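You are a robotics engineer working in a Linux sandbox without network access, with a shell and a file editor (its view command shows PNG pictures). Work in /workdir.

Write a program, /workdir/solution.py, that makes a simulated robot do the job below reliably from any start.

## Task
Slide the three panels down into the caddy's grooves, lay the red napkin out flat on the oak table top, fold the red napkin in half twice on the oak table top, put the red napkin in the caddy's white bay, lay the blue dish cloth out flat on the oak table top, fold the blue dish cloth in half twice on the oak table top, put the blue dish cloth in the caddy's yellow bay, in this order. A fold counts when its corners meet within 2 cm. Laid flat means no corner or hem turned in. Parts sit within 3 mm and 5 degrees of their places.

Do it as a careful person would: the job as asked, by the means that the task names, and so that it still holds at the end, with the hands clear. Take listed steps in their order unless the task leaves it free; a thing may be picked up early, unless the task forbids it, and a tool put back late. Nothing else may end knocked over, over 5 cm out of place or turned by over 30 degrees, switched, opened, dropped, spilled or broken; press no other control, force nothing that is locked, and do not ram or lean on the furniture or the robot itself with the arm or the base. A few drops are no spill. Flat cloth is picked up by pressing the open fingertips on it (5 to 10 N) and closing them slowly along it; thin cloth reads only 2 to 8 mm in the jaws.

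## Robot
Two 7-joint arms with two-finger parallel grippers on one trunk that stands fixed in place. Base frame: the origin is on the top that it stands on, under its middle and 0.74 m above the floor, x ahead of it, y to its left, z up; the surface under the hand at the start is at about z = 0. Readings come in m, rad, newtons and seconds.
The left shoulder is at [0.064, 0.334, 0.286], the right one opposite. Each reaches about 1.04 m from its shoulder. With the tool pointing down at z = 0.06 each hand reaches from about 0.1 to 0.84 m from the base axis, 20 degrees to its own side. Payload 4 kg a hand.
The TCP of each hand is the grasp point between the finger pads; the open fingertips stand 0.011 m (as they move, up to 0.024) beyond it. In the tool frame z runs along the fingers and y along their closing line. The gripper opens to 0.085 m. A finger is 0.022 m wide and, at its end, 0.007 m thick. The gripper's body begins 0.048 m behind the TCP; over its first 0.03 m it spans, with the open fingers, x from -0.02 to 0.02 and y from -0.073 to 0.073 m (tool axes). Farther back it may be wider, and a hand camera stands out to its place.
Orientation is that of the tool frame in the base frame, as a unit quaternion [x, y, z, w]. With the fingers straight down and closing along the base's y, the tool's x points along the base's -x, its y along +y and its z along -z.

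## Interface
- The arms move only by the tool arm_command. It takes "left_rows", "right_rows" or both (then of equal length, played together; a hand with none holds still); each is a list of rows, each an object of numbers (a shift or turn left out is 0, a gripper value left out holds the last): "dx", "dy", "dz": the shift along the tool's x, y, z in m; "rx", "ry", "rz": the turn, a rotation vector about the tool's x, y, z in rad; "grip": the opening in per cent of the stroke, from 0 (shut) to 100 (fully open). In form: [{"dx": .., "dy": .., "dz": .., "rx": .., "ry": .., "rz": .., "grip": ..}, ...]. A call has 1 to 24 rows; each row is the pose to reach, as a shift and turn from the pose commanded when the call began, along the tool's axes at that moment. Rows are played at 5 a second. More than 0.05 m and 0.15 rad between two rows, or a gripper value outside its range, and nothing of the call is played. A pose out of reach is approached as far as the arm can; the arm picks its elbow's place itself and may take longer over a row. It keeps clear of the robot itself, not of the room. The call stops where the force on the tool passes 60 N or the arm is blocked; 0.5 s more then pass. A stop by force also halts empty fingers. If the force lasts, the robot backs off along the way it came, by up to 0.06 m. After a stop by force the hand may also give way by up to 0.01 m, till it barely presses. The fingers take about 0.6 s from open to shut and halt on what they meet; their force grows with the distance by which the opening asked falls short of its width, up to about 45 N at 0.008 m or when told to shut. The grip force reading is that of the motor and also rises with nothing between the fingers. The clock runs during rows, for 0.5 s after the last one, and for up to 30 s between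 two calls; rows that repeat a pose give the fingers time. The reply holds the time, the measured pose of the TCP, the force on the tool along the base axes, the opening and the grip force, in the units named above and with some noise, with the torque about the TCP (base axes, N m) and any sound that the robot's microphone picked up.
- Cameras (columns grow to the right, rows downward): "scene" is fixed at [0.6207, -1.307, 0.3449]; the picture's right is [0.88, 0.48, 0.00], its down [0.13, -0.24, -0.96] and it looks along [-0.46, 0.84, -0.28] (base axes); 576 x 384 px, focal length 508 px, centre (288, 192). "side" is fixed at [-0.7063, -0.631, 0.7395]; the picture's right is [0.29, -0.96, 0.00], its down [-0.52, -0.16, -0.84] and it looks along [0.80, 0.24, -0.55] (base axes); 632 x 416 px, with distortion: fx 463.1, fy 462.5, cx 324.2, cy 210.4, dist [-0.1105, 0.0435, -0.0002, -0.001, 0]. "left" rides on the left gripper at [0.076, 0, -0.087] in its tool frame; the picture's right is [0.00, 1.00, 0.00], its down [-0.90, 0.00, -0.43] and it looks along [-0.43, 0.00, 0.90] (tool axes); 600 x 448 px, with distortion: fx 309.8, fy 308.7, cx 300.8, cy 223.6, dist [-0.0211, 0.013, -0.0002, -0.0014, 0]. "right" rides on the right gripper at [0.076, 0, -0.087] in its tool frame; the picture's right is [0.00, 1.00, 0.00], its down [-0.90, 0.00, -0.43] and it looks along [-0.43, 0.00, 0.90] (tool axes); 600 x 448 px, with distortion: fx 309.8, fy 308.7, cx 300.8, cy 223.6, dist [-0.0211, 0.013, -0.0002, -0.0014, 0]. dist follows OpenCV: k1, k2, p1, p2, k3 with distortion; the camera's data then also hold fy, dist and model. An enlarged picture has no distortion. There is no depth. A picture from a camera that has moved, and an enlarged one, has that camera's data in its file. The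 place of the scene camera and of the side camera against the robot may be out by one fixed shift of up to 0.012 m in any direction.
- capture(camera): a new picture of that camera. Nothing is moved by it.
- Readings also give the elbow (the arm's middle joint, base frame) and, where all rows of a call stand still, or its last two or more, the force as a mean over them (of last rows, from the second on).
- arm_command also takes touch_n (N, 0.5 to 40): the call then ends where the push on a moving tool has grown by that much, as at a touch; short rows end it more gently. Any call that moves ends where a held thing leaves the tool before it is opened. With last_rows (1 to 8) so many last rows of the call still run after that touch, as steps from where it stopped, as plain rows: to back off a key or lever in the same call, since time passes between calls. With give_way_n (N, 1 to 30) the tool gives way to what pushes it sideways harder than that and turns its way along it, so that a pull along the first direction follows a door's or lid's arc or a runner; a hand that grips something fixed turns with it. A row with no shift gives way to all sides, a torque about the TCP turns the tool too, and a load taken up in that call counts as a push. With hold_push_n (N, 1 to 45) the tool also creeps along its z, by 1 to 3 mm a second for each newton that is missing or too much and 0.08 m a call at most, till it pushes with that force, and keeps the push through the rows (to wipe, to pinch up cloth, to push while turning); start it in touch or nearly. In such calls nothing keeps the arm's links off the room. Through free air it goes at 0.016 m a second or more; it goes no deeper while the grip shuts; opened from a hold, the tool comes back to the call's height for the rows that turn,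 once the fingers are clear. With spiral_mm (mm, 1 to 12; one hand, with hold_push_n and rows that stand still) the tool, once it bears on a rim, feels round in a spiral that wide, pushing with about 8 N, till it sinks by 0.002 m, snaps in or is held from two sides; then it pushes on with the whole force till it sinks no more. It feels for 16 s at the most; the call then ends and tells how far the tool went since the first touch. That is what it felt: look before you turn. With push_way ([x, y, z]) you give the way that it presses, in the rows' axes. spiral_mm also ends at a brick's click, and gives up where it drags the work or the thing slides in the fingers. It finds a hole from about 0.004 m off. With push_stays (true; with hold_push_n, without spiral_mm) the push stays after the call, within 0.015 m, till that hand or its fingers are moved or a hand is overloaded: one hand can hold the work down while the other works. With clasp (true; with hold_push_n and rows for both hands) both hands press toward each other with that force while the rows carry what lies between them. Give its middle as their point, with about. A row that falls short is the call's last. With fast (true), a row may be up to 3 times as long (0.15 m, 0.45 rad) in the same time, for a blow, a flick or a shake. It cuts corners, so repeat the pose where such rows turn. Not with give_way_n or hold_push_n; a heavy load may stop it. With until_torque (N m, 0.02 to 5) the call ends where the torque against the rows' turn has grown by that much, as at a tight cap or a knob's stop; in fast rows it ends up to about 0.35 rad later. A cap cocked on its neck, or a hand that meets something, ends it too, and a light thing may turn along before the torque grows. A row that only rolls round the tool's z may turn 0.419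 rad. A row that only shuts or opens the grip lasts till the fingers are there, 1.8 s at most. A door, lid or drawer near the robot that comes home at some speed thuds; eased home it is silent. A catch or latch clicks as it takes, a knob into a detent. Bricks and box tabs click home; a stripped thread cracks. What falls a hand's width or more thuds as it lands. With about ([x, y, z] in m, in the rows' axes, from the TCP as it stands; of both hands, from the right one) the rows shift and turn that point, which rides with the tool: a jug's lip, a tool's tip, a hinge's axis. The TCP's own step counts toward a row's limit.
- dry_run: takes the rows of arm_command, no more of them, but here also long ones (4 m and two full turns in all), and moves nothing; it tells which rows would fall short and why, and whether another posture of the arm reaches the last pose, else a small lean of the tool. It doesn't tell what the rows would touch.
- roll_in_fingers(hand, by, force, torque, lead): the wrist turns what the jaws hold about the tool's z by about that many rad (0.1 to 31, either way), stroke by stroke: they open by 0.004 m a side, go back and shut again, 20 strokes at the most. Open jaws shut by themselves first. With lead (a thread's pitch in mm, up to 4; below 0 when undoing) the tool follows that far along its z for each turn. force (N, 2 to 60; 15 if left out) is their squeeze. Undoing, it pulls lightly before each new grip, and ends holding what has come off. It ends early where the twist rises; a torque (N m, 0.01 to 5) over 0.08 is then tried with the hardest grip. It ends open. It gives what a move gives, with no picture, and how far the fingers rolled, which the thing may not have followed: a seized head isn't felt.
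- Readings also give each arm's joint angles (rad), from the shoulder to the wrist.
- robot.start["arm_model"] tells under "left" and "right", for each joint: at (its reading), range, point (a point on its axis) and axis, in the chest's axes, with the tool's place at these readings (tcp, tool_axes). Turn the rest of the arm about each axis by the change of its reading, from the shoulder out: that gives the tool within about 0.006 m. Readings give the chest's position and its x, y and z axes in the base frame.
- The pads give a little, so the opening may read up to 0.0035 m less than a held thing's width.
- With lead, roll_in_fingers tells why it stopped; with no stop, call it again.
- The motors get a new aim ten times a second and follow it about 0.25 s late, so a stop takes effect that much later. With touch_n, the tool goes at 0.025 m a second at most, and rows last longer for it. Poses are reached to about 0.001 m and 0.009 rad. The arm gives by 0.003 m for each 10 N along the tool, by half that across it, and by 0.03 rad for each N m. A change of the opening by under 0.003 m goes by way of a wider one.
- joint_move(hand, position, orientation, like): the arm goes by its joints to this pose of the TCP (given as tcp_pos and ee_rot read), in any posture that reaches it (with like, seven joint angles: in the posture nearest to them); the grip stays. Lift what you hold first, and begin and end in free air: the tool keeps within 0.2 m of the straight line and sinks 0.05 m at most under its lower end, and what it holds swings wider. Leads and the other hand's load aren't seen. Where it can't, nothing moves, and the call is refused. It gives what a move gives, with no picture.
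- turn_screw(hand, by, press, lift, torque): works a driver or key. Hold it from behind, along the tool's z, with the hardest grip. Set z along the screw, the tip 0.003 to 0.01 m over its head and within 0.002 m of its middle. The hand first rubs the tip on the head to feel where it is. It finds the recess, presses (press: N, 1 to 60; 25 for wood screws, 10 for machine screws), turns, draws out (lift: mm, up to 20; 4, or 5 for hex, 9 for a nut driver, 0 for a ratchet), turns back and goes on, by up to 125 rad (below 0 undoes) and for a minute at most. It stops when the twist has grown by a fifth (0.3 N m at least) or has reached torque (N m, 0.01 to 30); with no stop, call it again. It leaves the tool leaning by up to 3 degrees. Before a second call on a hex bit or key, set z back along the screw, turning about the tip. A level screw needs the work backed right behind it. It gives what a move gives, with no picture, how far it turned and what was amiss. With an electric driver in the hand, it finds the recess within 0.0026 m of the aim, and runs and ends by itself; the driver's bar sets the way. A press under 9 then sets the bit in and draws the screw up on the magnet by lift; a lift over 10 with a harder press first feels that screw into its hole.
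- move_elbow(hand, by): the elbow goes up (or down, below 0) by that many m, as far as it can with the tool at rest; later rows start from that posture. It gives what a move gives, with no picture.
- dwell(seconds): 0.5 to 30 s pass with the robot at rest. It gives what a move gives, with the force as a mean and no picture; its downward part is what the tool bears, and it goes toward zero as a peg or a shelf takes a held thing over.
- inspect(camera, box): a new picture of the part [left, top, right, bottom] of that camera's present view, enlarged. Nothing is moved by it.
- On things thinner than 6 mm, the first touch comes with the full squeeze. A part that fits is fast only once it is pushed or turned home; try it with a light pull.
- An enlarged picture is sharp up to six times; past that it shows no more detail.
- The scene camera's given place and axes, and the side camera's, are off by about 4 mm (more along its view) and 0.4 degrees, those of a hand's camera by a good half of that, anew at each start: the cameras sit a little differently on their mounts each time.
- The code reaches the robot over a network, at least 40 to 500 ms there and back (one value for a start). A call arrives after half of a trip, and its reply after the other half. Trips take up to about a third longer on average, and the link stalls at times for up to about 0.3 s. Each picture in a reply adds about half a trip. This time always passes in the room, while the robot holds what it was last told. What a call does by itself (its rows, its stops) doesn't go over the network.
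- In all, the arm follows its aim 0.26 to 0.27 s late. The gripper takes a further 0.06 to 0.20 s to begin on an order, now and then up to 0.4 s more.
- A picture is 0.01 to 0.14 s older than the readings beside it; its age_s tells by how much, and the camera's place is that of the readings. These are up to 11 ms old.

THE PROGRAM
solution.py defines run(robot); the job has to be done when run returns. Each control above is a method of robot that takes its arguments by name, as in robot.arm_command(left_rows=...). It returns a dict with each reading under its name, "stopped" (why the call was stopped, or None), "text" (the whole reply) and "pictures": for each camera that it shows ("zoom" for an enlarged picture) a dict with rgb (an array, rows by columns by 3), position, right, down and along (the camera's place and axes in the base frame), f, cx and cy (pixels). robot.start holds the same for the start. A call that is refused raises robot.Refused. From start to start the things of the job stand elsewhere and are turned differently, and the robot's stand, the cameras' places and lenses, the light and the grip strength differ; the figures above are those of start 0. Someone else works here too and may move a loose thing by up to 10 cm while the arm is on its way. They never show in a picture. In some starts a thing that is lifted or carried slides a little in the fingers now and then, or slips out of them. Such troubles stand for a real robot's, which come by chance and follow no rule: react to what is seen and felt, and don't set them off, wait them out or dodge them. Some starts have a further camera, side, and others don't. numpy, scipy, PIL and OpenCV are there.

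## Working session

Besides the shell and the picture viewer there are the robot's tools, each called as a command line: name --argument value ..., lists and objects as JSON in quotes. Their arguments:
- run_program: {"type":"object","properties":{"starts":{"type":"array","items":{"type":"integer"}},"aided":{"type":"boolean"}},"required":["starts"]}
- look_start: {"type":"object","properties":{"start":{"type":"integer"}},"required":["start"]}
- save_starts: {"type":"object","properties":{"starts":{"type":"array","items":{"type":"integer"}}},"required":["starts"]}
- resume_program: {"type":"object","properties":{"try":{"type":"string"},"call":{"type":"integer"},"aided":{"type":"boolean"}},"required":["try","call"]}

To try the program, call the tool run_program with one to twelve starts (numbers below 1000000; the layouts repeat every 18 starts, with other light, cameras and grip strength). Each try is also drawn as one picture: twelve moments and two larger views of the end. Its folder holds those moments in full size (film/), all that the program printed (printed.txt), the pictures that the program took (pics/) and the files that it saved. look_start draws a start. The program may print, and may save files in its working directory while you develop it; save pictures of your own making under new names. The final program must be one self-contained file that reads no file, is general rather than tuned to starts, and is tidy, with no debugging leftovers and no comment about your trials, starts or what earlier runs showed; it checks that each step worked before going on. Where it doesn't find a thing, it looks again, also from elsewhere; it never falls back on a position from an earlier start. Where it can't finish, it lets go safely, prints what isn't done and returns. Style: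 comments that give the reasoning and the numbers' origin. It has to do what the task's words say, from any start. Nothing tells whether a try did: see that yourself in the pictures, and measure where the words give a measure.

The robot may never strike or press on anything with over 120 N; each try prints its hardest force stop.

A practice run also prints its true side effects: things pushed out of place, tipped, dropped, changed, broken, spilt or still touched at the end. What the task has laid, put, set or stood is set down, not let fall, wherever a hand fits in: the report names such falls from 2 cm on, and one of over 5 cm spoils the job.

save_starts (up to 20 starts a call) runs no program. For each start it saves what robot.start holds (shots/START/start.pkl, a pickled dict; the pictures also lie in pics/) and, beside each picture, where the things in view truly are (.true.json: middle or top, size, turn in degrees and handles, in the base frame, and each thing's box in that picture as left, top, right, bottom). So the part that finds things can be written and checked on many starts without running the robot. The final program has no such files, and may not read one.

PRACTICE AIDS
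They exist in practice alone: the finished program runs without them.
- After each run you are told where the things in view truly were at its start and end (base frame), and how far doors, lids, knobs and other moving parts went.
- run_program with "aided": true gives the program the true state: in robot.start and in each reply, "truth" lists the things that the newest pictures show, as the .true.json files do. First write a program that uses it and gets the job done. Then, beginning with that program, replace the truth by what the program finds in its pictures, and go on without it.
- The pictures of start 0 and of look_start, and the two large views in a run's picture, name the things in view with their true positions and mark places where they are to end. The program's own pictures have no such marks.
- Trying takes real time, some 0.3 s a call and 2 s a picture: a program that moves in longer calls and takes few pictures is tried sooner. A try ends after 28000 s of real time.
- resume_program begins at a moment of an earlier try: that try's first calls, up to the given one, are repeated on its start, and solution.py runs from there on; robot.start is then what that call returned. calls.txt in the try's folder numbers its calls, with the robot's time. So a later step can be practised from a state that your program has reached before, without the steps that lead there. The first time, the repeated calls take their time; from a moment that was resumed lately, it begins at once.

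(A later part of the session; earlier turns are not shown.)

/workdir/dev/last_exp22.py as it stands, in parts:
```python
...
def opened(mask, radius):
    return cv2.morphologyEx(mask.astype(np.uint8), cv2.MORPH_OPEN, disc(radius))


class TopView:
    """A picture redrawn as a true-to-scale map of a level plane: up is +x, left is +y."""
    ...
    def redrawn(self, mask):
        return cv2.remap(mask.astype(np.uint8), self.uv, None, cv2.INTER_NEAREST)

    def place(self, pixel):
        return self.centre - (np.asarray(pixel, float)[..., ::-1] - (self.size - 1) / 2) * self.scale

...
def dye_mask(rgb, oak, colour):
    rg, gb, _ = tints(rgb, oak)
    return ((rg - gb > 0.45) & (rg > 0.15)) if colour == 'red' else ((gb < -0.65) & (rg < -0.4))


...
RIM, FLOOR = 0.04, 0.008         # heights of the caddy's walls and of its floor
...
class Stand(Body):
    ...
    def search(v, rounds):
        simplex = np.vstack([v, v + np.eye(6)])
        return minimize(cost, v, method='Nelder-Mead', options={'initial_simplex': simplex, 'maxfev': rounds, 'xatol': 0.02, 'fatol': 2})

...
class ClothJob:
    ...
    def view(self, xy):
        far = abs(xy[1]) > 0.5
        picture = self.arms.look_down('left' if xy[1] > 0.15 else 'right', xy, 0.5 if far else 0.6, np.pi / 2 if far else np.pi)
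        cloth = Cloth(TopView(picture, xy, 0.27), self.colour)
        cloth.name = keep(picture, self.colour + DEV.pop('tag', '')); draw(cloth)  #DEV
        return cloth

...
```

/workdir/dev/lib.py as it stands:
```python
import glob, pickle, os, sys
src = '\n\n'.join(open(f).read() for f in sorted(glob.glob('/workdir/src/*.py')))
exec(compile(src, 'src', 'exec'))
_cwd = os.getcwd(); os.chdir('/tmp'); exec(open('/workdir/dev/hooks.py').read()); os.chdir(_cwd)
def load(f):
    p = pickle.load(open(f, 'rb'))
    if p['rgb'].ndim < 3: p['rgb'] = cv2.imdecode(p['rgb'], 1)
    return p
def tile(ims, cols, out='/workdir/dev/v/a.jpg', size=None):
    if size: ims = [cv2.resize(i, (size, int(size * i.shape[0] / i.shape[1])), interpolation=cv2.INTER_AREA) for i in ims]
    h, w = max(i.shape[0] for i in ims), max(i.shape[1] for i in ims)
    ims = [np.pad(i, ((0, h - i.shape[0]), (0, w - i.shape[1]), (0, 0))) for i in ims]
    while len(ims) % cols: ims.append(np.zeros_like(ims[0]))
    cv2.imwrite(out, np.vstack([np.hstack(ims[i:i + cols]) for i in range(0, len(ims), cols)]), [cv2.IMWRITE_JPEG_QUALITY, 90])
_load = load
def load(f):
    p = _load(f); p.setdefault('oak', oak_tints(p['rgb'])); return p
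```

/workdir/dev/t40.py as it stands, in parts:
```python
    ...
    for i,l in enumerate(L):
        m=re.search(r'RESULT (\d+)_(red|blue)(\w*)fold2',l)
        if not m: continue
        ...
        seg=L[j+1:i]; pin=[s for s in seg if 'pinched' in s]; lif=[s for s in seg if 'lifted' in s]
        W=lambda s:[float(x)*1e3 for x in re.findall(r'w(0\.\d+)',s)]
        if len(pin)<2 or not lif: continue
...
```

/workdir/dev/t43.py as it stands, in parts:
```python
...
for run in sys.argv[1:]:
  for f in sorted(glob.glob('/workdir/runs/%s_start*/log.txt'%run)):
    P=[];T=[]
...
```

View /workdir/dev/v/a.jpg

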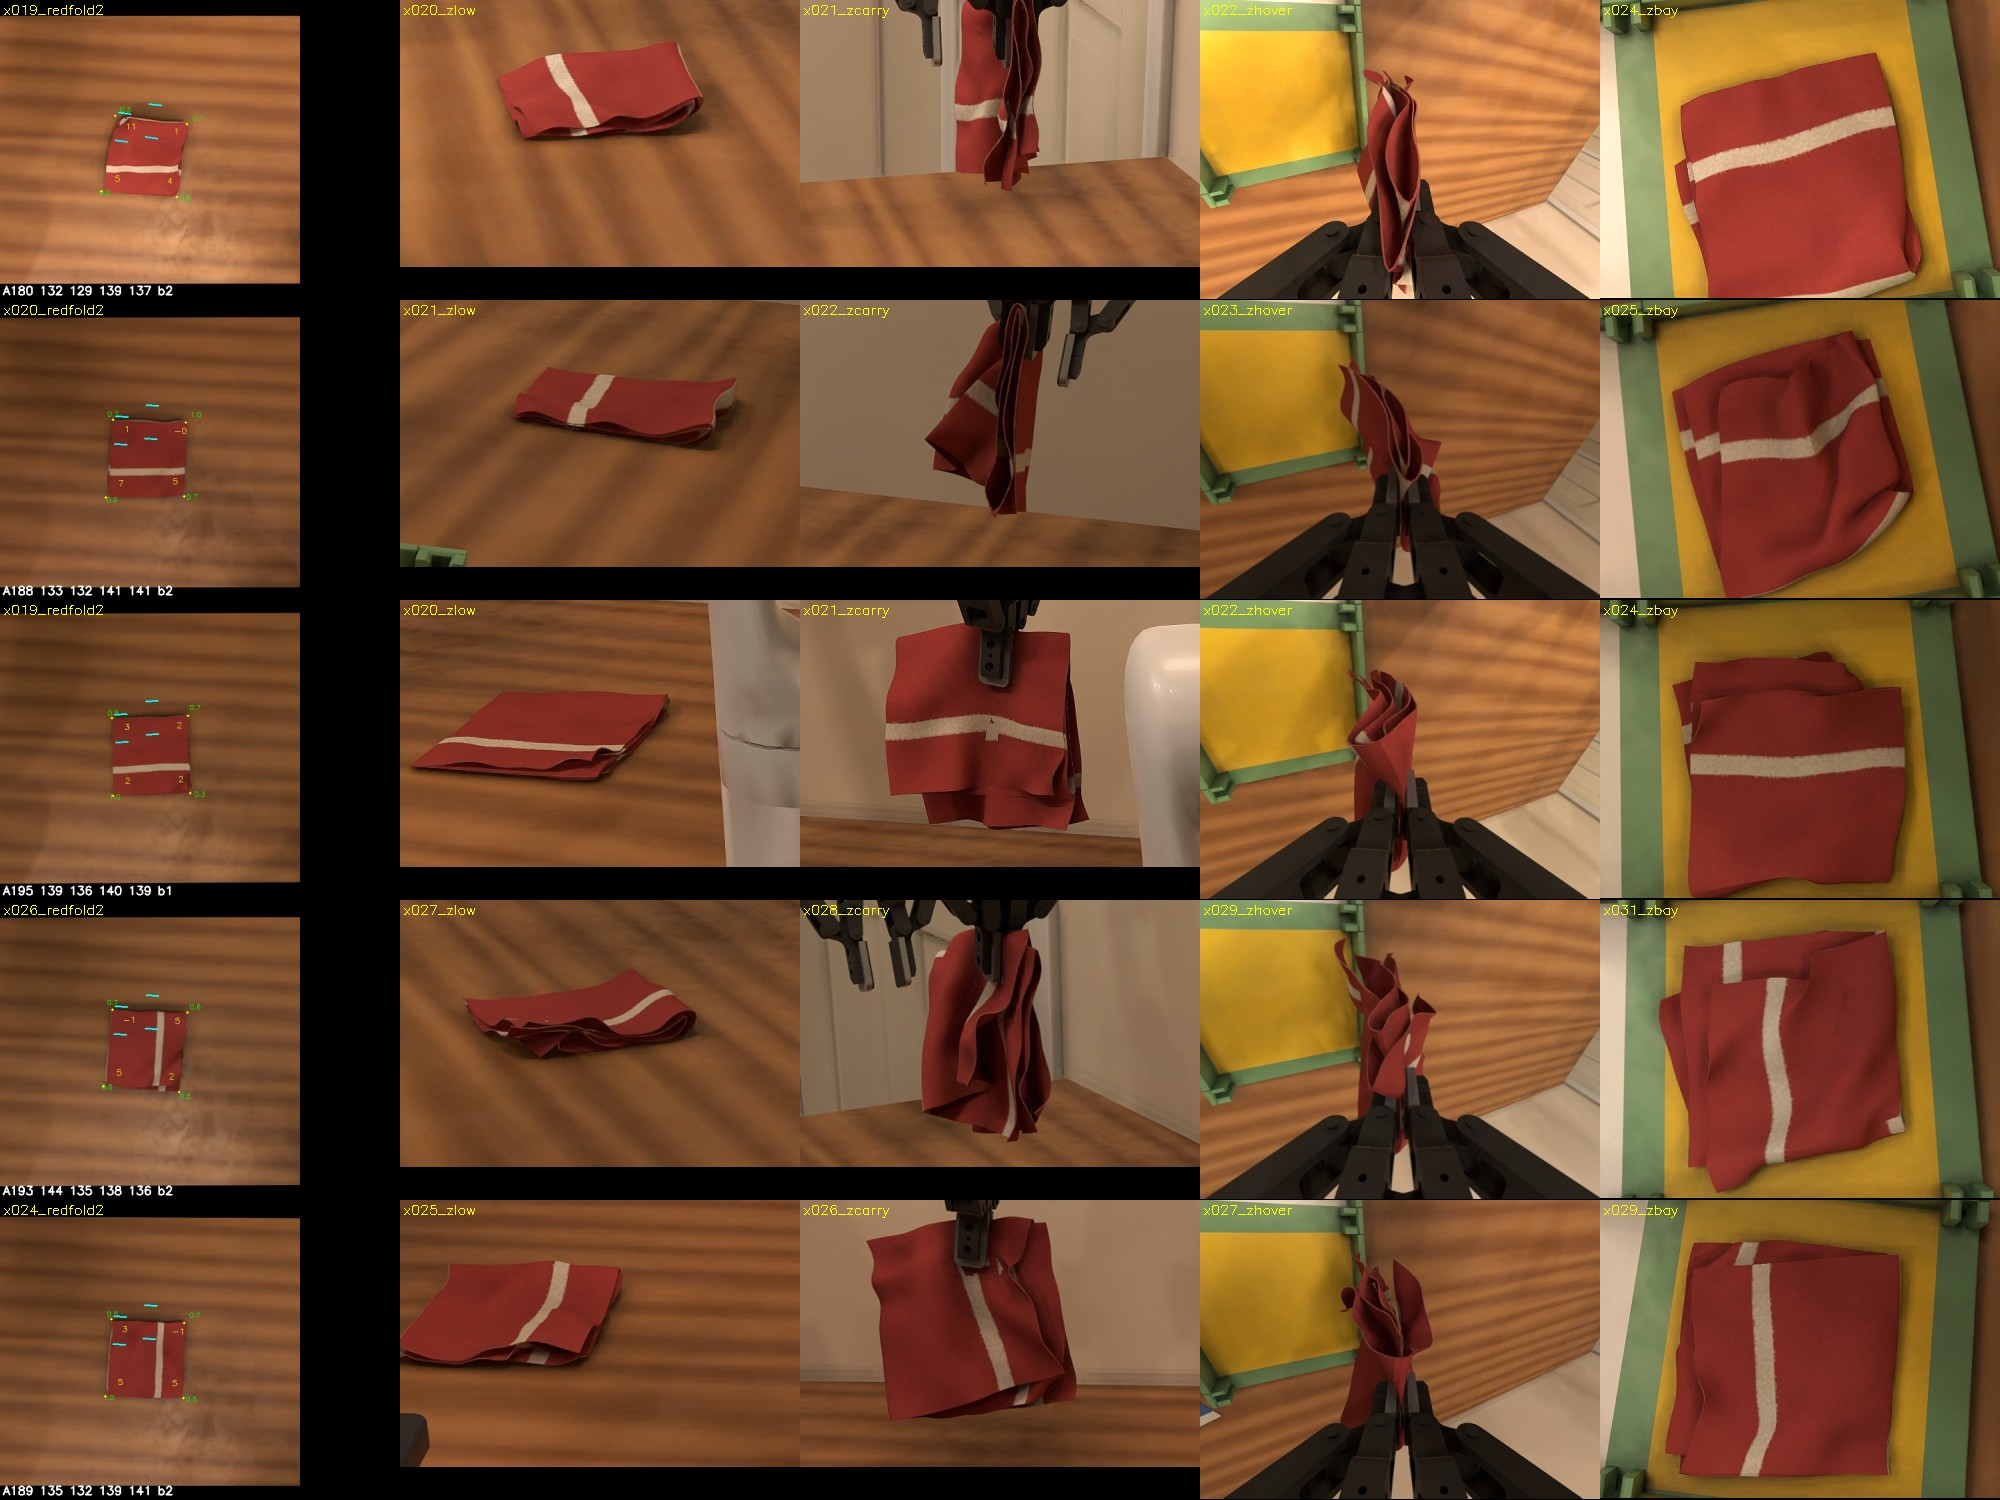

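```bash
cd /workdir; cat dev/t34.py; cat dev/t44.py; cat src/b_see.py
```

```text
exec(open('/workdir/dev/lib.py').read())
ims=[]; seen=set()
fs=sorted(glob.glob('/workdir/runs/02[34]_start*/p*bay.pkl'))
if len(sys.argv)>1: fs=sorted(glob.glob('/workdir/runs/%s_start*/p*bay.pkl'%sys.argv[1]))
for f in fs:
    p=load(f); col='red' if 'red' in os.path.basename(f) else 'blue'
    c=(p['position']-p['along']*(p['position'][2]-0.013)/p['along'][2])[:2]
    view=TopView(p,p['position'][:2],0.16,FLOOR+0.005)
    dye=opened(view.redrawn(dye_mask(p['rgb'],p['oak'],col)),2)
    pts=view.place(np.argwhere(dye)[:,::-1])
    key=(f[:30],col,tuple(np.round(pts.mean(0)*300)))
    if key in seen: continue
    seen.add(key)
    hull=cv2.fillConvexPoly(np.zeros_like(dye),cv2.convexHull(np.argwhere(dye)[:,::-1].astype(np.int32)),1)
    depth=cv2.distanceTransform(hull,cv2.DIST_L2,5); inner=cv2.distanceTransform(dye,cv2.DIST_L2,5)
    shade=np.log(cv2.GaussianBlur(view.rgb.max(2).astype(np.float32),(0,0),1.0)+8)
    slope=np.hypot(cv2.Sobel(shade,cv2.CV_32F,1,0),cv2.Sobel(shade,cv2.CV_32F,0,1))/8
    d=np.array([1,1]) if '023_' in f else np.array([-1,1])
    box=cv2.boxPoints(cv2.minAreaRect((pts*1000).astype(np.float32)))/1000; corner=box[np.argmax(box@d)]
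    rows,cols=np.mgrid[:view.size,:view.size]; near=np.linalg.norm(view.place(np.stack([cols,rows],-1))-corner,axis=2)<0.055
    m=near&(depth>9)&(inner>4)
    v=np.sort(slope[m])[::-1]; score=v[min(25,len(v)-1)] if len(v) else 0
    miss=np.linalg.norm(pts-corner,axis=1).min()
    im=np.clip(view.rgb*1.5,0,255).astype(np.uint8)[:,:,::-1].copy(); im[m&(slope>0.02)]=(0,255,0)
    u=view.pixel(pts.mean(0)).astype(int); im=np.pad(im,((100,100),(100,100),(0,0)))[u[1]:u[1]+200,u[0]:u[0]+200]; im=cv2.resize(im,(330,330))
    cv2.putText(im,'%s:%s %.0f m%.0f'%(f[23:26].strip('/'),os.path.basename(f)[1:4],score*1e3,miss*1e3),(3,20),0,0.7,(0,255,255),2); ims.append(im)
tile(ims,6)
exec(open('/workdir/dev/lib.py').read())
fs=sorted(glob.glob('/workdir/runs/02[1346]_start*/p*fold2.pkl')+glob.glob('/workdir/runs/02[346]_start*/p*bay.pkl'))
out=[]
for f in fs:
    p=load(f); col='red' if 'red' in os.path.basename(f) else 'blue'
    if 'bay' in f:
        view=TopView(p,p['position'][:2],0.16,FLOOR+0.005); d=np.array([1,1]) if '023_' in f else np.array([-1,1]); mx=0
        dye=opened(view.redrawn(dye_mask(p['rgb'],p['oak'],col)),2)
    else:
        cl=Cloth(TopView(p,WORK,0.27),col)
        if not cl.area or cl.quad() is None: continue
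        view,dye,d=cl.view,cl.dye,-X-Y; mx=cl.quad().sides.max()*1e3
    pixels = np.argwhere(dye)[:, ::-1].astype(np.int32)
    corner = max(view.place(cv2.boxPoints(cv2.minAreaRect(pixels))), key=lambda p: p @ d)
    hull = cv2.distanceTransform(cv2.fillConvexPoly(np.zeros_like(dye), cv2.convexHull(pixels), 1), cv2.DIST_L2, 5)
    sc=[]
    for deep in (9,15):
        inside = (hull > deep) & (cv2.distanceTransform(dye, cv2.DIST_L2, 5) > 4)
        pts=np.argwhere(inside); near=np.linalg.norm(view.place(pts[:,::-1])-corner,axis=1)<0.06
        v=np.sort(view.shading(1.0)[inside][near])[::-1]; sc.append(v[25]*1e3 if len(v)>25 else 0)
    z=FLOOR+0.005 if 'bay' in f else 0.002
    v=TopView(p,corner-0.03*d,0.045,z,0.0004); im=v.rgb.astype(np.float32); m=np.median(im.max(2)[dye_mask(v.rgb,p['oak'],col)])
    im=np.clip((im/m)**1.6*170,0,255).astype(np.uint8)[:,:,::-1].copy()
    if 'bay' in f: im=np.ascontiguousarray(np.rot90(im,2 if '023_' in f else 1))
    cv2.line(im,(10,215),(60,215),(0,255,255),2)
    cv2.putText(im,'%s:%s %.0f/%.0f %.0f'%(f[23:26].strip('/'),os.path.basename(f)[1:4],*sc,mx),(3,16),0,0.55,(0,255,255),2)
    out.append((sc[1],sc[0],im))
out.sort(key=lambda o:-max(o[0],0.7*o[1]))
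tile([o[2] for o in out[:40]],8)
# ---------------------------------------------------------------------------------------------
# Pictures
# ---------------------------------------------------------------------------------------------

def project(picture, points):
    """Base-frame points to pixels, with (0, 0) at the middle of the first pixel."""
    rays = np.asarray(points, float) - picture['position']
    depth = np.maximum(rays @ picture['along'], 1e-3)
    x, y = rays @ picture['right'] / depth, rays @ picture['down'] / depth
    if picture.get('dist') is not None:
        k1, k2, p1, p2, k3 = picture['dist']
        r2 = np.minimum(x * x + y * y, 3.0)
        gain = 1 + r2 * (k1 + r2 * (k2 + r2 * k3))
        x, y = x * gain + 2 * p1 * x * y + p2 * (r2 + 2 * x * x), y * gain + p1 * (r2 + 2 * y * y) + 2 * p2 * x * y
    return np.stack([picture['cx'] + picture['f'] * x, picture['cy'] + picture.get('fy', picture['f']) * y], -1) - 0.5


def disc(radius):
    return cv2.getStructuringElement(cv2.MORPH_ELLIPSE, (2 * radius + 1, 2 * radius + 1))


def opened(mask, radius):
    return cv2.morphologyEx(mask.astype(np.uint8), cv2.MORPH_OPEN, disc(radius))


class TopView:
    """A picture redrawn as a true-to-scale map of a level plane: up is +x, left is +y."""

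    def __init__(self, picture, centre, half, z=0.002, scale=0.001):
        self.centre, self.scale, self.size = np.array(centre[:2], float), scale, int(2 * half / scale)
        rows, columns = np.mgrid[:self.size, :self.size]
        xy = self.place(np.stack([columns, rows], -1))
        uv = project(picture, np.dstack([xy, np.full(rows.shape, z)])).astype(np.float32)
        height, width = picture['rgb'].shape[:2]
        self.seen = (uv[..., 0] > 1) & (uv[..., 0] < width - 2) & (uv[..., 1] > 1) & (uv[..., 1] < height - 2)
        self.uv, self.rgb = uv, cv2.remap(picture['rgb'], uv, None, cv2.INTER_LINEAR)

    def redrawn(self, mask):
        return cv2.remap(mask.astype(np.uint8), self.uv, None, cv2.INTER_NEAREST)

    def place(self, pixel):
        return self.centre - (np.asarray(pixel, float)[..., ::-1] - (self.size - 1) / 2) * self.scale

    def pixel(self, place):
        return ((self.centre - np.asarray(place)[..., :2]) / self.scale + (self.size - 1) / 2)[..., ::-1]

    def sample(self, image, place):
        uv = np.clip(np.round(self.pixel(place)).astype(int), 0, self.size - 1)
        return image[uv[..., 1], uv[..., 0]]

    def shading(self, blur):
        """By what share the brightness changes from one pixel to the next."""
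        shade = np.log(cv2.GaussianBlur(self.rgb.max(2).astype(np.float32), (0, 0), blur) + 8)
        return np.hypot(cv2.Sobel(shade, cv2.CV_32F, 1, 0), cv2.Sobel(shade, cv2.CV_32F, 0, 1)) / 8


def tints(rgb, oak=(0, 0, 1)):
    """log(R/G), log(G/B) and brightness. Taken against the oak's, they are free of light and colour cast."""
    smooth = cv2.GaussianBlur(rgb.astype(np.float32), (0, 0), 0.8) + 4
    return (np.log(smooth[..., 0] / smooth[..., 1]) - oak[0], np.log(smooth[..., 1] / smooth[..., 2]) - oak[1],
            smooth.mean(2) / oak[2])


def oak_tints(rgb, seen=True):
    rg, gb, light = tints(rgb)
    oak = seen & (gb > 0.36) & (gb < 1.0) & (rg > 0.12) & (rg < 0.75)
    return [np.median(v[oak]) for v in (rg, gb, light)] if oak.sum() > 200 else [0.43, 0.6, 110]


def dye_mask(rgb, oak, colour):
    rg, gb, _ = tints(rgb, oak)
    return ((rg - gb > 0.45) & (rg > 0.15)) if colour == 'red' else ((gb < -0.65) & (rg < -0.4))


class Tip:
    """A point of a cloth's outline. Quality, 0 to 1, tells how much it looks like a true corner."""

    def __init__(self, p, inward, quality):
        self.p, self.inward, self.quality = p, inward, quality


class Quad:
    """Four straight lines fitted to an outline, and how the outline departs from them."""

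    def __init__(self, outline):
        box = cv2.boxPoints(cv2.minAreaRect((outline * 1000).astype(np.float32))).astype(float) / 1000
        box = box[np.argsort([heading(p - box.mean(0)) for p in box])]
        normals, offsets, self.bulge = [], [], 0.0
        for a, b in zip(box, np.roll(box, -1, 0)):
            u, length = unit(b - a), norm(b - a)
            along, depth = (outline - a) @ u, (outline - a) @ perp(u)
            side = (np.abs(along / length - 0.5) < 0.35) & (depth < 0.4 * min(norm(box[1] - box[0]), norm(box[2] - box[1])))
            if side.sum() < 10:
                raise ValueError('not four-sided')
            along, depth = along[side], depth[side]
            weight = np.ones(len(along))
            for _ in range(8):      # reweighting lets a turned-in corner drop out of the fit
                slope, level = np.polyfit(along, depth, 1, w=weight)
                error = depth - level - slope * along
                weight = 1 / (1 + (error / 0.003) ** 2)
            self.bulge = max(self.bulge, np.abs(error[np.abs(along / length - 0.5) < 0.22]).max(initial=0))
            normals.append(perp(unit(u + slope * perp(u))))
            offsets.append(normals[-1] @ (a + level * perp(u)))
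        self.corners = np.array([np.linalg.solve([normals[i - 1], normals[i]], [offsets[i - 1], offsets[i]]) for i in range(4)])
        self.inward = np.array([unit(normals[i - 1] + normals[i]) for i in range(4)])
        self.skew = max(abs(normals[i - 1] @ normals[i]) for i in range(4))
        # How far the cloth stops short of each corner, measured along the diagonal.
        depths = [(outline - c) @ d for c, d in zip(self.corners, self.inward)]
        self.missing = np.array([depth.min() for depth in depths])
        # The width of each corner's last 3 mm: 6 mm and some blur for a right angle, far more for a turned-in one.
        self.blunt = np.array([np.ptp(outline[depth < depth.min() + 0.003] @ perp(d)) for depth, d in zip(depths, self.inward)])
        self.edges = np.roll(self.corners, -1, 0) - self.corners
        self.sides = np.linalg.norm(self.edges, axis=1)
        self.centre = self.corners.mean(0)

    def axis(self, way):
        """The quad's axis nearest to `way`, with its extent along and across that axis."""
        axes = [(self.edges[i] - self.edges[i + 2]) / 2 for i in range(2)]
        along, across = sorted(axes, key=lambda a: -abs(unit(a) @ way))
        return unit(along) * np.sign(along @ way), norm(along), norm(across)


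class Cloth:
    """The red or the blue cloth, with its white stripes, as it lies in a top view. Area 0: not seen."""

    def __init__(self, view, colour):
        self.view, self.area = view, 0.0
        oak = oak_tints(view.rgb, view.seen)
        _, gb, light = tints(view.rgb, oak)
        dyed = opened(dye_mask(view.rgb, oak, colour) & view.seen, 1)
        # White counts only within a stripe's width (18 mm) of the dye.
        near = cv2.dilate(opened(dyed, 2), disc(round(0.018 / view.scale))) > 0
        white = near & view.seen & (gb < -0.22) & (light > 0.45)
        both = cv2.morphologyEx((dyed | white).astype(np.uint8), cv2.MORPH_CLOSE, disc(1))
        both = cv2.morphologyEx(both, cv2.MORPH_OPEN, np.ones((2, 2), np.uint8), anchor=(0, 0)) | dyed
        contours = cv2.findContours(both, cv2.RETR_EXTERNAL, cv2.CHAIN_APPROX_NONE)[0]
        contour = max(contours, key=cv2.contourArea, default=None)
        if contour is None or cv2.contourArea(contour) * view.scale ** 2 < 0.002:
            return
        self.mask = cv2.drawContours(np.zeros_like(both), [contour], -1, 1, -1)
        self.dye, self.white = opened(dyed, 2) & self.mask, white & (dyed == 0) & (self.mask > 0)
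        self.area = self.mask.sum() * view.scale ** 2
        self.depth = cv2.distanceTransform(self.mask, cv2.DIST_L2, 5) * view.scale
        self.cut_off = bool((np.pad(cv2.dilate(self.mask, disc(2)), 1, 'edge') > 0)[~np.pad(view.seen, 1)].any())
        self.points = view.place(np.argwhere(self.mask[::4, ::4])[:, ::-1] * 4)
        self.centre = self.points.mean(0)
        ring = view.place(np.vstack([contour[:, 0], contour[:1, 0]]))
        run = np.r_[0, np.cumsum(np.linalg.norm(np.diff(ring, axis=0), axis=1))]
        self.outline = np.stack([np.interp(np.arange(0, run[-1], 0.001), run, ring[:, k]) for k in range(2)], 1)
        if self.bends(8).sum() < 0:
            self.outline = self.outline[::-1]      # counter-clockwise, a point each millimetre

    def bends(self, reach):
        """The outline's turning angle at each point, between chords of `reach` millimetres."""
        a, b = self.outline - np.roll(self.outline, reach, 0), np.roll(self.outline, -reach, 0) - self.outline
        return np.arctan2(a[:, 0] * b[:, 1] - a[:, 1] * b[:, 0], (a * b).sum(1))

    def creases(self):
        """0 to 1 for each pixel: the shading that a flap's edge, a pleat or a bunch leaves on the dye."""
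        plain = (self.depth > 0.005) & (cv2.dilate(self.white.astype(np.uint8), disc(5)) == 0)
        return np.clip((self.view.shading(1.5) - 0.006) / 0.01, 0, 1) * plain

    def stripe_normals(self):
        """For each of the points a complex number that lies across the stripe there, and is 0 away from stripes."""
        stripes = cv2.GaussianBlur(self.white.astype(np.float32), (0, 0), 3)
        slope = cv2.Sobel(stripes, cv2.CV_32F, 0, 1) + 1j * cv2.Sobel(stripes, cv2.CV_32F, 1, 0)
        return self.view.sample(slope * (self.depth > 0.008), self.points)

    def tips(self):
        """The outline's points. A true corner is a smooth right angle with the stripes along one side."""
        middle, wide = self.bends(22), self.bends(45)
        creases = self.view.sample(self.creases(), self.points)
        slope = self.stripe_normals()
        count, taken, tips = len(wide), [], []
        for i in np.argsort(-(middle + wide)):
            if middle[i] + wide[i] < 1.2 or any(abs(wrap(i - j, count)) < 45 for j in taken):
                continue
            p = self.outline[i]
            inward = unit(unit(self.outline[(i + 40) % count] - p) + unit(self.outline[i - 40] - p))
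            distance = np.linalg.norm(self.points - p, axis=1)
            close = slope[distance < 0.11]
            # Fourth powers make both sides of a right angle alike: 1 if the stripes run along one of them.
            aligned = -np.real((close ** 4).sum() * np.exp(-4j * heading(inward))) / ((np.abs(close) ** 4).sum() + 1e-6)
            quality = np.exp(-((wide[i] - 1.5) / 0.6) ** 2 - creases[distance < 0.07].mean() / 0.15)
            taken.append(i)
            tips.append(Tip(p, inward, quality * (0.7 + 0.3 * aligned)))
        return tips

    def quad(self):
        """The fitted quad, or None if the cloth is nothing like a rectangle."""
        try:
            quad = Quad(self.outline)
        except (ValueError, np.linalg.LinAlgError):
            return None
        return quad if quad.skew < 0.35 and quad.bulge < 0.03 else None
```

```bash
cd /workdir; cat > dev/t46.py <<'E'
exec(open('/workdir/dev/lib.py').read())
import re
colour=sys.argv[1]; ims=[]
for run in sys.argv[2:]:
  for d in sorted(glob.glob('/workdir/runs/%s_start*'%run)):
    L=open(d+'/log.txt').read().splitlines()
    takes=[]
    for i,l in enumerate(L):
        if ' taken ' in l:
            ws=[]; j=i-1
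            while j>0 and 'RESULT' not in L[j]:
                if 'pinched' in L[j]: ws.insert(0,re.findall(r' w(0\.\d+)',L[j]))
                j-=1
            k=int(re.search(r'RESULT (\d+)',L[j]).group(1)); col='red' if 'red' in L[j] else 'blue'
            takes.append((k,col,ws,re.findall(r' w(0\.\d+)',l)[1]))
    for k,col,ws,w in takes:
        if col!=colour: continue
        fs=[f for f in sorted(glob.glob(d+'/p*%sbay.pkl'%col)) if k<int(os.path.basename(f)[1:4])<k+12]
        if not fs: continue
        p=load(fs[0]); view=TopView(p,p['position'][:2],0.16,FLOOR+0.005)
        dye=opened(view.redrawn(dye_mask(p['rgb'],p['oak'],col)),2); pts=view.place(np.argwhere(dye)[:,::-1])
        v=TopView(p,pts.mean(0),0.095,FLOOR+0.005,0.0006); im=v.rgb.astype(np.float32); m=np.median(im.max(2)[dye_mask(v.rgb,p['oak'],col)])
        im=np.clip((im/m)**1.4*180,0,255).astype(np.uint8)[:,:,::-1].copy()
        cv2.putText(im,'%s L%.1f R%s'%(d.split('start')[1],1e3*float(ws[0][0]),','.join('%.1f'%(1e3*float(x[1])) for x in ws[1:])+'>%.1f'%(1e3*float(w))),(3,18),0,0.6,(0,0,0),4)
        cv2.putText(im,'%s L%.1f R%s'%(d.split('start')[1],1e3*float(ws[0][0]),','.join('%.1f'%(1e3*float(x[1])) for x in ws[1:])+'>%.1f'%(1e3*float(w))),(3,18),0,0.6,(0,255,255),2)
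        ims.append(im)
tile(ims,6)
E
python3 dev/t46.py red 021 023 024 026 027
```

```text
(no output)
```

View /workdir/dev/v/a.jpg

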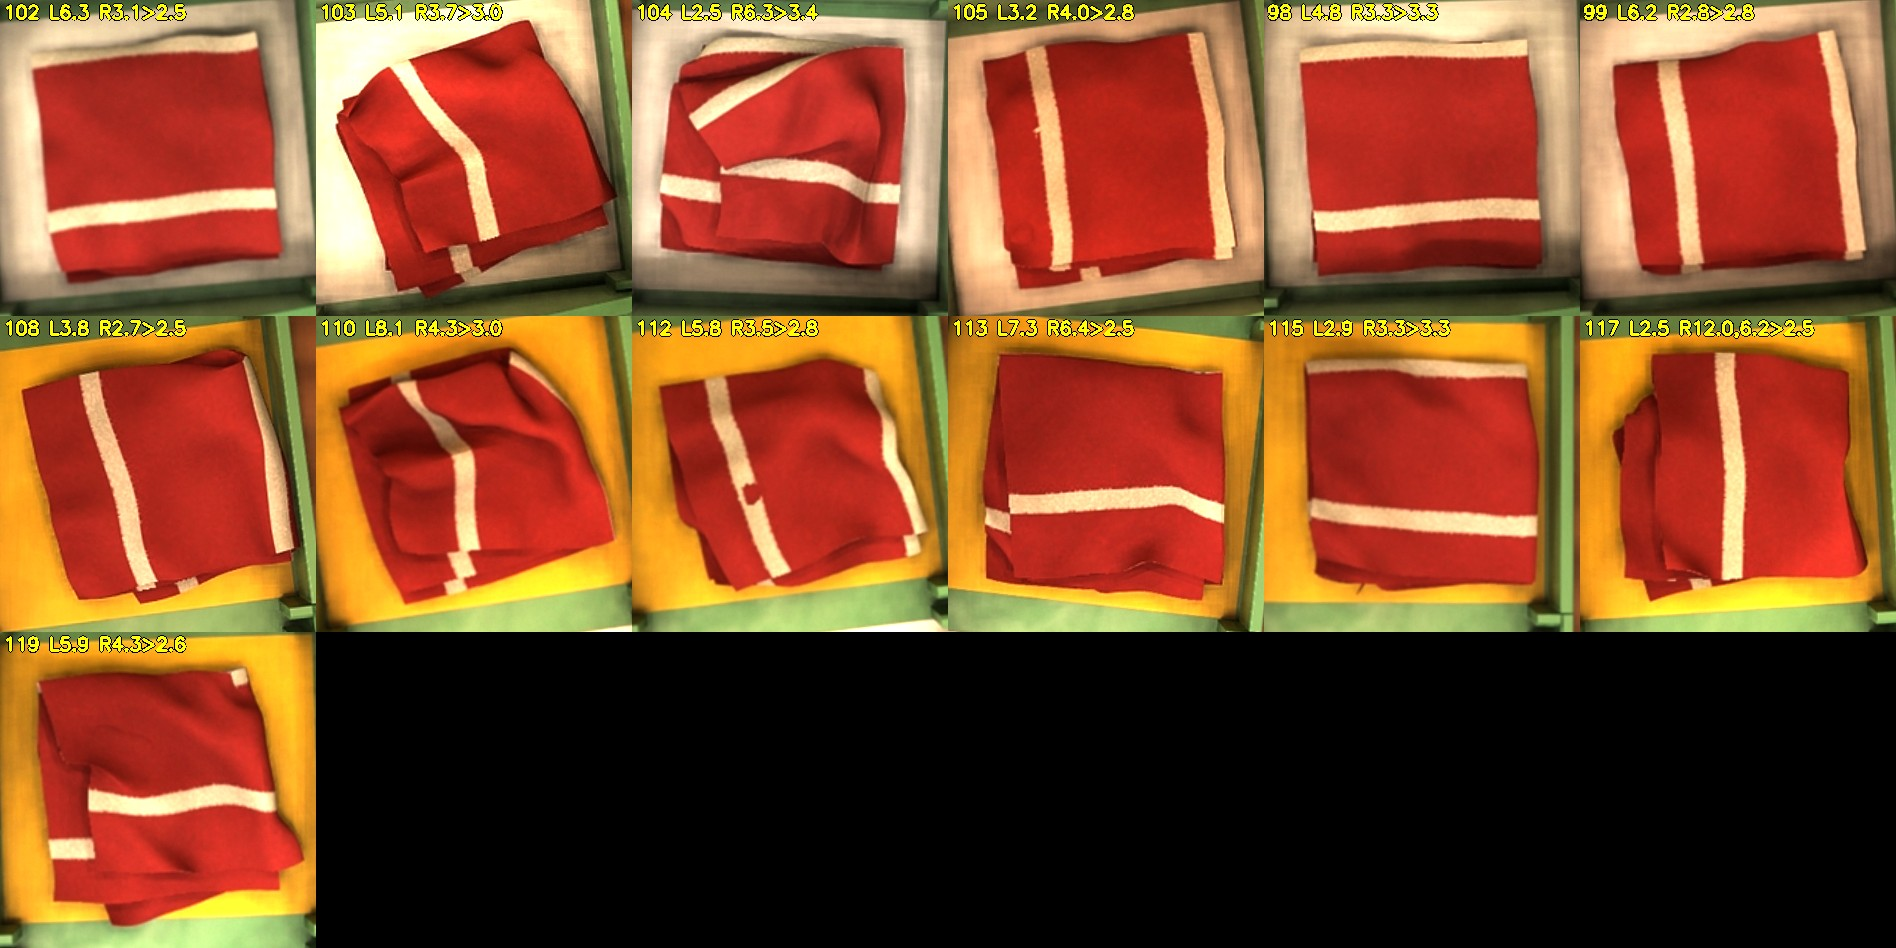

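```bash
cd /workdir; cat dev/exp15.py | head -150; grep -n -i 'anchor' dev/exp*.py | head -20
```

```text
F2 = {'S3': dict(push=3), 'S12': dict(push=12), 'T1': dict(lift=0.03, inset=0.032, press=True), 'T2': dict(lift=0.05, inset=0.04, press=True),
      'T3': dict(lift=0.05, inset=0.042, press=False), 'T4': dict(lift=0.035, inset=0.042, press=False, tilt=0.3)}
class Job(ClothJob):
    def neat_folds(self, cloth):
        q = cloth.quad()
        if q is None: return None
        if self.folds >= 1 and cloth.area < 0.0225 and q.sides.max() < 0.16 and q.sides.min() > 0.12: return 2
        if cloth.area > 0.068 and q.missing.max() < 0.04 and q.sides.min() > 0.255 and q.bulge < 0.008: return 0
        if self.folds >= 0 and 0.034 < cloth.area < 0.043 and q.sides.max() > 0.26 and np.sort(q.sides)[1] < 0.155: return 1
    def flatten(self, cloth):
        dev_guard()
        wide = cloth.area > 0.064
        self.stalls = 0 if wide or cloth.area > self.widest + 0.004 else self.stalls + 1
        self.widest = max(self.widest, cloth.area) if not wide else 0
        if norm(cloth.centre - WORK) > 0.2 or self.stalls % 3 == 2 or cloth.area < 0.026: DEV['tag'] = 'drag'; self.drag_out(cloth)
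        else: DEV['tag'] = 'spread'; self.spread(cloth, False)
    def tipsof(self, hand):
        p, R = self.arms.frame(hand); return p + finger_length(self.arms.width(hand)) * R[:, 2]
    def shut(self, hand, pose):
        self.arms.move({hand: [pose.but(rise=finger_length(pose.gap * f) - finger_length(pose.gap), gap=pose.gap * f) for f in (*np.linspace(1, 0, 8), 0, 0)]})
        state(self.arms, 'pinched')
    def fold(self, cloth, line):
        arms = self.arms
        if self.folds == 0:
            self.along = (self.k + self.cycle // 2) % 2
            return ClothJob.fold(self, cloth, line if self.along else perp(line))
        name = list(F2)[(self.k // 2 + self.cycle) % 6]; v = F2[name]; self.cycle += 1; self.moves = 0
        DEV['tag'] = 'fold2' + name + 'xl'[self.along]
        tent = 'lift' in v
        plan = self.plan_fold(cloth.quad(), line, (0.018, v['inset']) if tent else (0.022, 0.022), [direction(k * np.pi / 8) for k in range(16)],
                              (PINCH, 0.06) if tent else (PINCH, PINCH), 0.26 if tent else None)
        if plan is None: raise Trouble('no fold plan')
        grips, lifts, lays, way, room, margin, turn = plan
        draw(cloth, [(g.p[:2], perp(direction(g.yaw)), g.gap) for g in grips.values()], name)
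        first = max(HANDS, key=lambda hand: grips[hand].p[:2] @ line); second = OTHER[first]
        self.hover(grips)
        if tent:
            arms.move({h: grips[h].but(rise=0.011 if h == first else 0.012) for h in HANDS}, step=0.02)
            self.pinch({first: grips[first]}, steps=8)
            a, b = self.tipsof(first), self.tipsof(second); d = norm((a - b)[:2]); out = unit((a - b)[:2]); now = arms.pose(first)
            arms.move({first: [fingertips(b[:2] + np.sqrt(d * d - z * z) * out, z, now.yaw, now.lean + v.get('tilt', 0) * z / v['lift'] * out) for z in v['lift'] * np.array([0.33, 0.67, 1])]}, step=0.01)
            peek(arms, b - [0, 0, 0.01], 0.07, 'ztent', second)
            if v['press']: self.pinch({second: grips[second]}, steps=8)
            else: self.shut(second, grips[second].but(rise=0.005))
        else:
            self.pinch(grips, steps=8, push=v['push'])
        arms.move({h: [stage[h] for stage in lifts] for h in HANDS}, step=0.03)
        peek(arms, self.tipsof(second) - [0, 0, 0.03], 0.09, 'zhang', second)
        arms.move({h: [stage[h] for stage in lays] for h in HANDS}, step=0.02)
        arms.move({h: [pose.but(gap=0.013), pose.but(gap=0.021), pose.but(shift=0.035 * way, rise=0.03),
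                       pose.but(shift=0.035 * way, z=CRUISE, lean=lifts[-1][h].lean)] for h, pose in lays[-1].items()}, step=0.02)
        self.spines = [turned(spine, turn) for spine in self.spines[:1]] + [way]
    def put_away(self, cloth):
        arms, quad = self.arms, cloth.quad()
        dev_guard()
        if self.moves >= 3:
            self.folds = -1; return self.drag_out(cloth)
        name = ('V2', 'V3', 'V1')[(self.k + self.moves + self.cycle) % 3]; self.moves += 1; DEV['tag'] = 'moved' + name
        side, length, breadth = quad.axis(self.spines[1]); along = quad.axis(self.spines[0])[0]
        edge = quad.centre + length / 2 * side; way = side
        def yaw_at(xy, closing): return min(yaws_for('right', xy, closing), key=lambda y: abs(y - 4.0))
        if name == 'V3':
            corner = max(quad.corners, key=lambda c: c @ (side + along)); way = unit(corner - quad.centre); spot = corner - 0.021 * way
            grip = fingertips(spot, 0, yaw_at(spot, way), gap=PINCH); hang = 0.165
            draw(cloth, [(spot, way, PINCH)], name)
            self.hover({'right': grip}); self.pinch({'right': grip}, steps=8)
        elif name == 'V1':
            gap, high = 0.04, 0.003; pin = edge + (0.006 - gap - 0.0035) * side; yaw = yaw_at(pin, side); hang = length - 0.035
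            rows = [fingertips(pin + (g / 2 + 0.0035) * side, high / 2 * (g + 0.007) / (g + 0.014), yaw, high / (g + 0.014) * side, g) for g in np.linspace(gap, 0, 9)]
            draw(cloth, [(pin + (gap / 2 + 0.0035) * side, side, gap)], name)
            self.hover({'right': rows[0]}); self.touch_down({'right': rows[0]})
            rise = arms.pose('right').p[2] - rows[0].p[2]; say('rise %.4f' % rise, arms.reading['right_ft_torque'])
            arms.move({'right': [p.but(rise=rise) for p in rows[:1] + rows + rows[-1:]]}, hold_push_n=7); state(arms, 'pinched')
        else:
            offsets = {'left': breadth / 2 - 0.016, 'right': -0.004}; out = {'left': along, 'right': -along}
            spots = {'left': edge + offsets['left'] * along - 0.019 * side, 'right': edge + offsets['right'] * along - 0.002 * side}
            gaps = {'left': PINCH, 'right': 0.06}; options = []
            for yaws in product(*(yaws_for(h, spots[h], side, 0.33 * out[h]) for h in HANDS)):
                g = {h: fingertips(spots[h], 0, y, 0.33 * out[h], gaps[h]) for h, y in zip(HANDS, yaws)}
                options.append((clearance(g), g))
            room, grips = max(options, key=lambda o: o[0], default=(0, None))
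            if room < 0.008: raise Trouble('no two-hand grip %.3f' % room)
            draw(cloth, [(spots[h], side, gaps[h]) for h in HANDS], name)
            self.hover(grips, 0.05)
            self.pinch({'left': grips['left']}, steps=8)
            arms.move({'left': arms.pose('left').but(rise=0.04, shift=0.006 * side)}, step=0.01)
            peek(arms, at(edge, 0.02), 0.08, 'zraised', 'right')
            arms.move({'right': grips['right'].but(rise=0.009)}, step=0.01)
            self.shut('right', grips['right'].but(rise=0.009))
            now = arms.poses()
            arms.move({'right': now['right'].but(rise=0.025)}, step=0.01)
            arms.move({'left': [now['left'].but(gap=0.015), now['left'].but(gap=0.025), now['left'].but(gap=0.025, shift=0.05 * along, rise=0.03), now['left'].but(shift=0.09 * along + 0.1 * Y, z=0.17)]}, step=0.02)
            arms.travel({'left': ASIDE['left'].but(yaw=np.clip(now['left'].yaw, 1, 5)), 'right': arms.pose('right').but(z=CRUISE)})
            hang = length - 0.02
        yaw = arms.pose('right').yaw
        lay = lambda x, z, gap=None: fingertips(WORK - (0.01, 0.04) + x * way, z, yaw, 0.42 * way, gap)
        arms.move({'right': [fingertips(self.tipsof('right'), 0.22, yaw), fingertips(WORK - (0.01, 0.04) - 0.068 * way, 0.22, yaw)]}, step=0.025)
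        state(arms, 'lifted')
        peek(arms, arms.pose('right').p - [0, 0, 0.1], 0.14, 'zcarry'); peek(arms, self.tipsof('right') - [0, 0, 0.04], 0.11, 'zown', 'right')
        end = hang - (length if name != 'V3' else 0.19) / 2 + 0.005
        arms.move({'right': [lay(-0.068, hang + 0.025), lay(-0.068, hang + 0.003), lay(end - 0.015, 0.02), lay(end, 0.014)]}, step=0.015)
        arms.move({'right': [lay(end, 0.014).but(gap=gap) for gap in (0.015, 0.028, 0.028)] + [lay(end + 0.022, 0.04), lay(end + 0.022, 0.15)]}, step=0.02)
def run(robot):
    DEV['limit'] = 1500
    a = Arms(robot); panels = PanelJob(a); panels.caddy = Caddy([0.19, -0.545], 0.1); say('PANELS DONE')
    panels.known = lambda: []
    job = Job(a, panels, 'red'); job.k = start_id(robot) % 12; job.cycle = 0; job.place = np.array([0.37, 0.25]); job.is_put_away = lambda: False
    try: job.run()
    except GiveUp as g: print(g)
dev/exp10.py:19:    def pinch(self, poses, press=7, anchor=None, n=5):
dev/exp10.py:21:        ways = {h: [q[h].but(shift=(anchor or {}).get(h, 0 * X) * p.gap / 2 * (1 - f), rise=finger_length(p.gap * f) - finger_length(p.gap), gap=p.gap * f)
dev/exp10.py:149:        self.pinch({h: fingertips(mid, 0, y, gap=gap)}, 7, {h: -u * (how == 'anchor')}, 8)
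dev/exp10.py:199:    safely(job, job.transfer, cl, 'anchor'); cl = job.look(WORK, 'moved')
```

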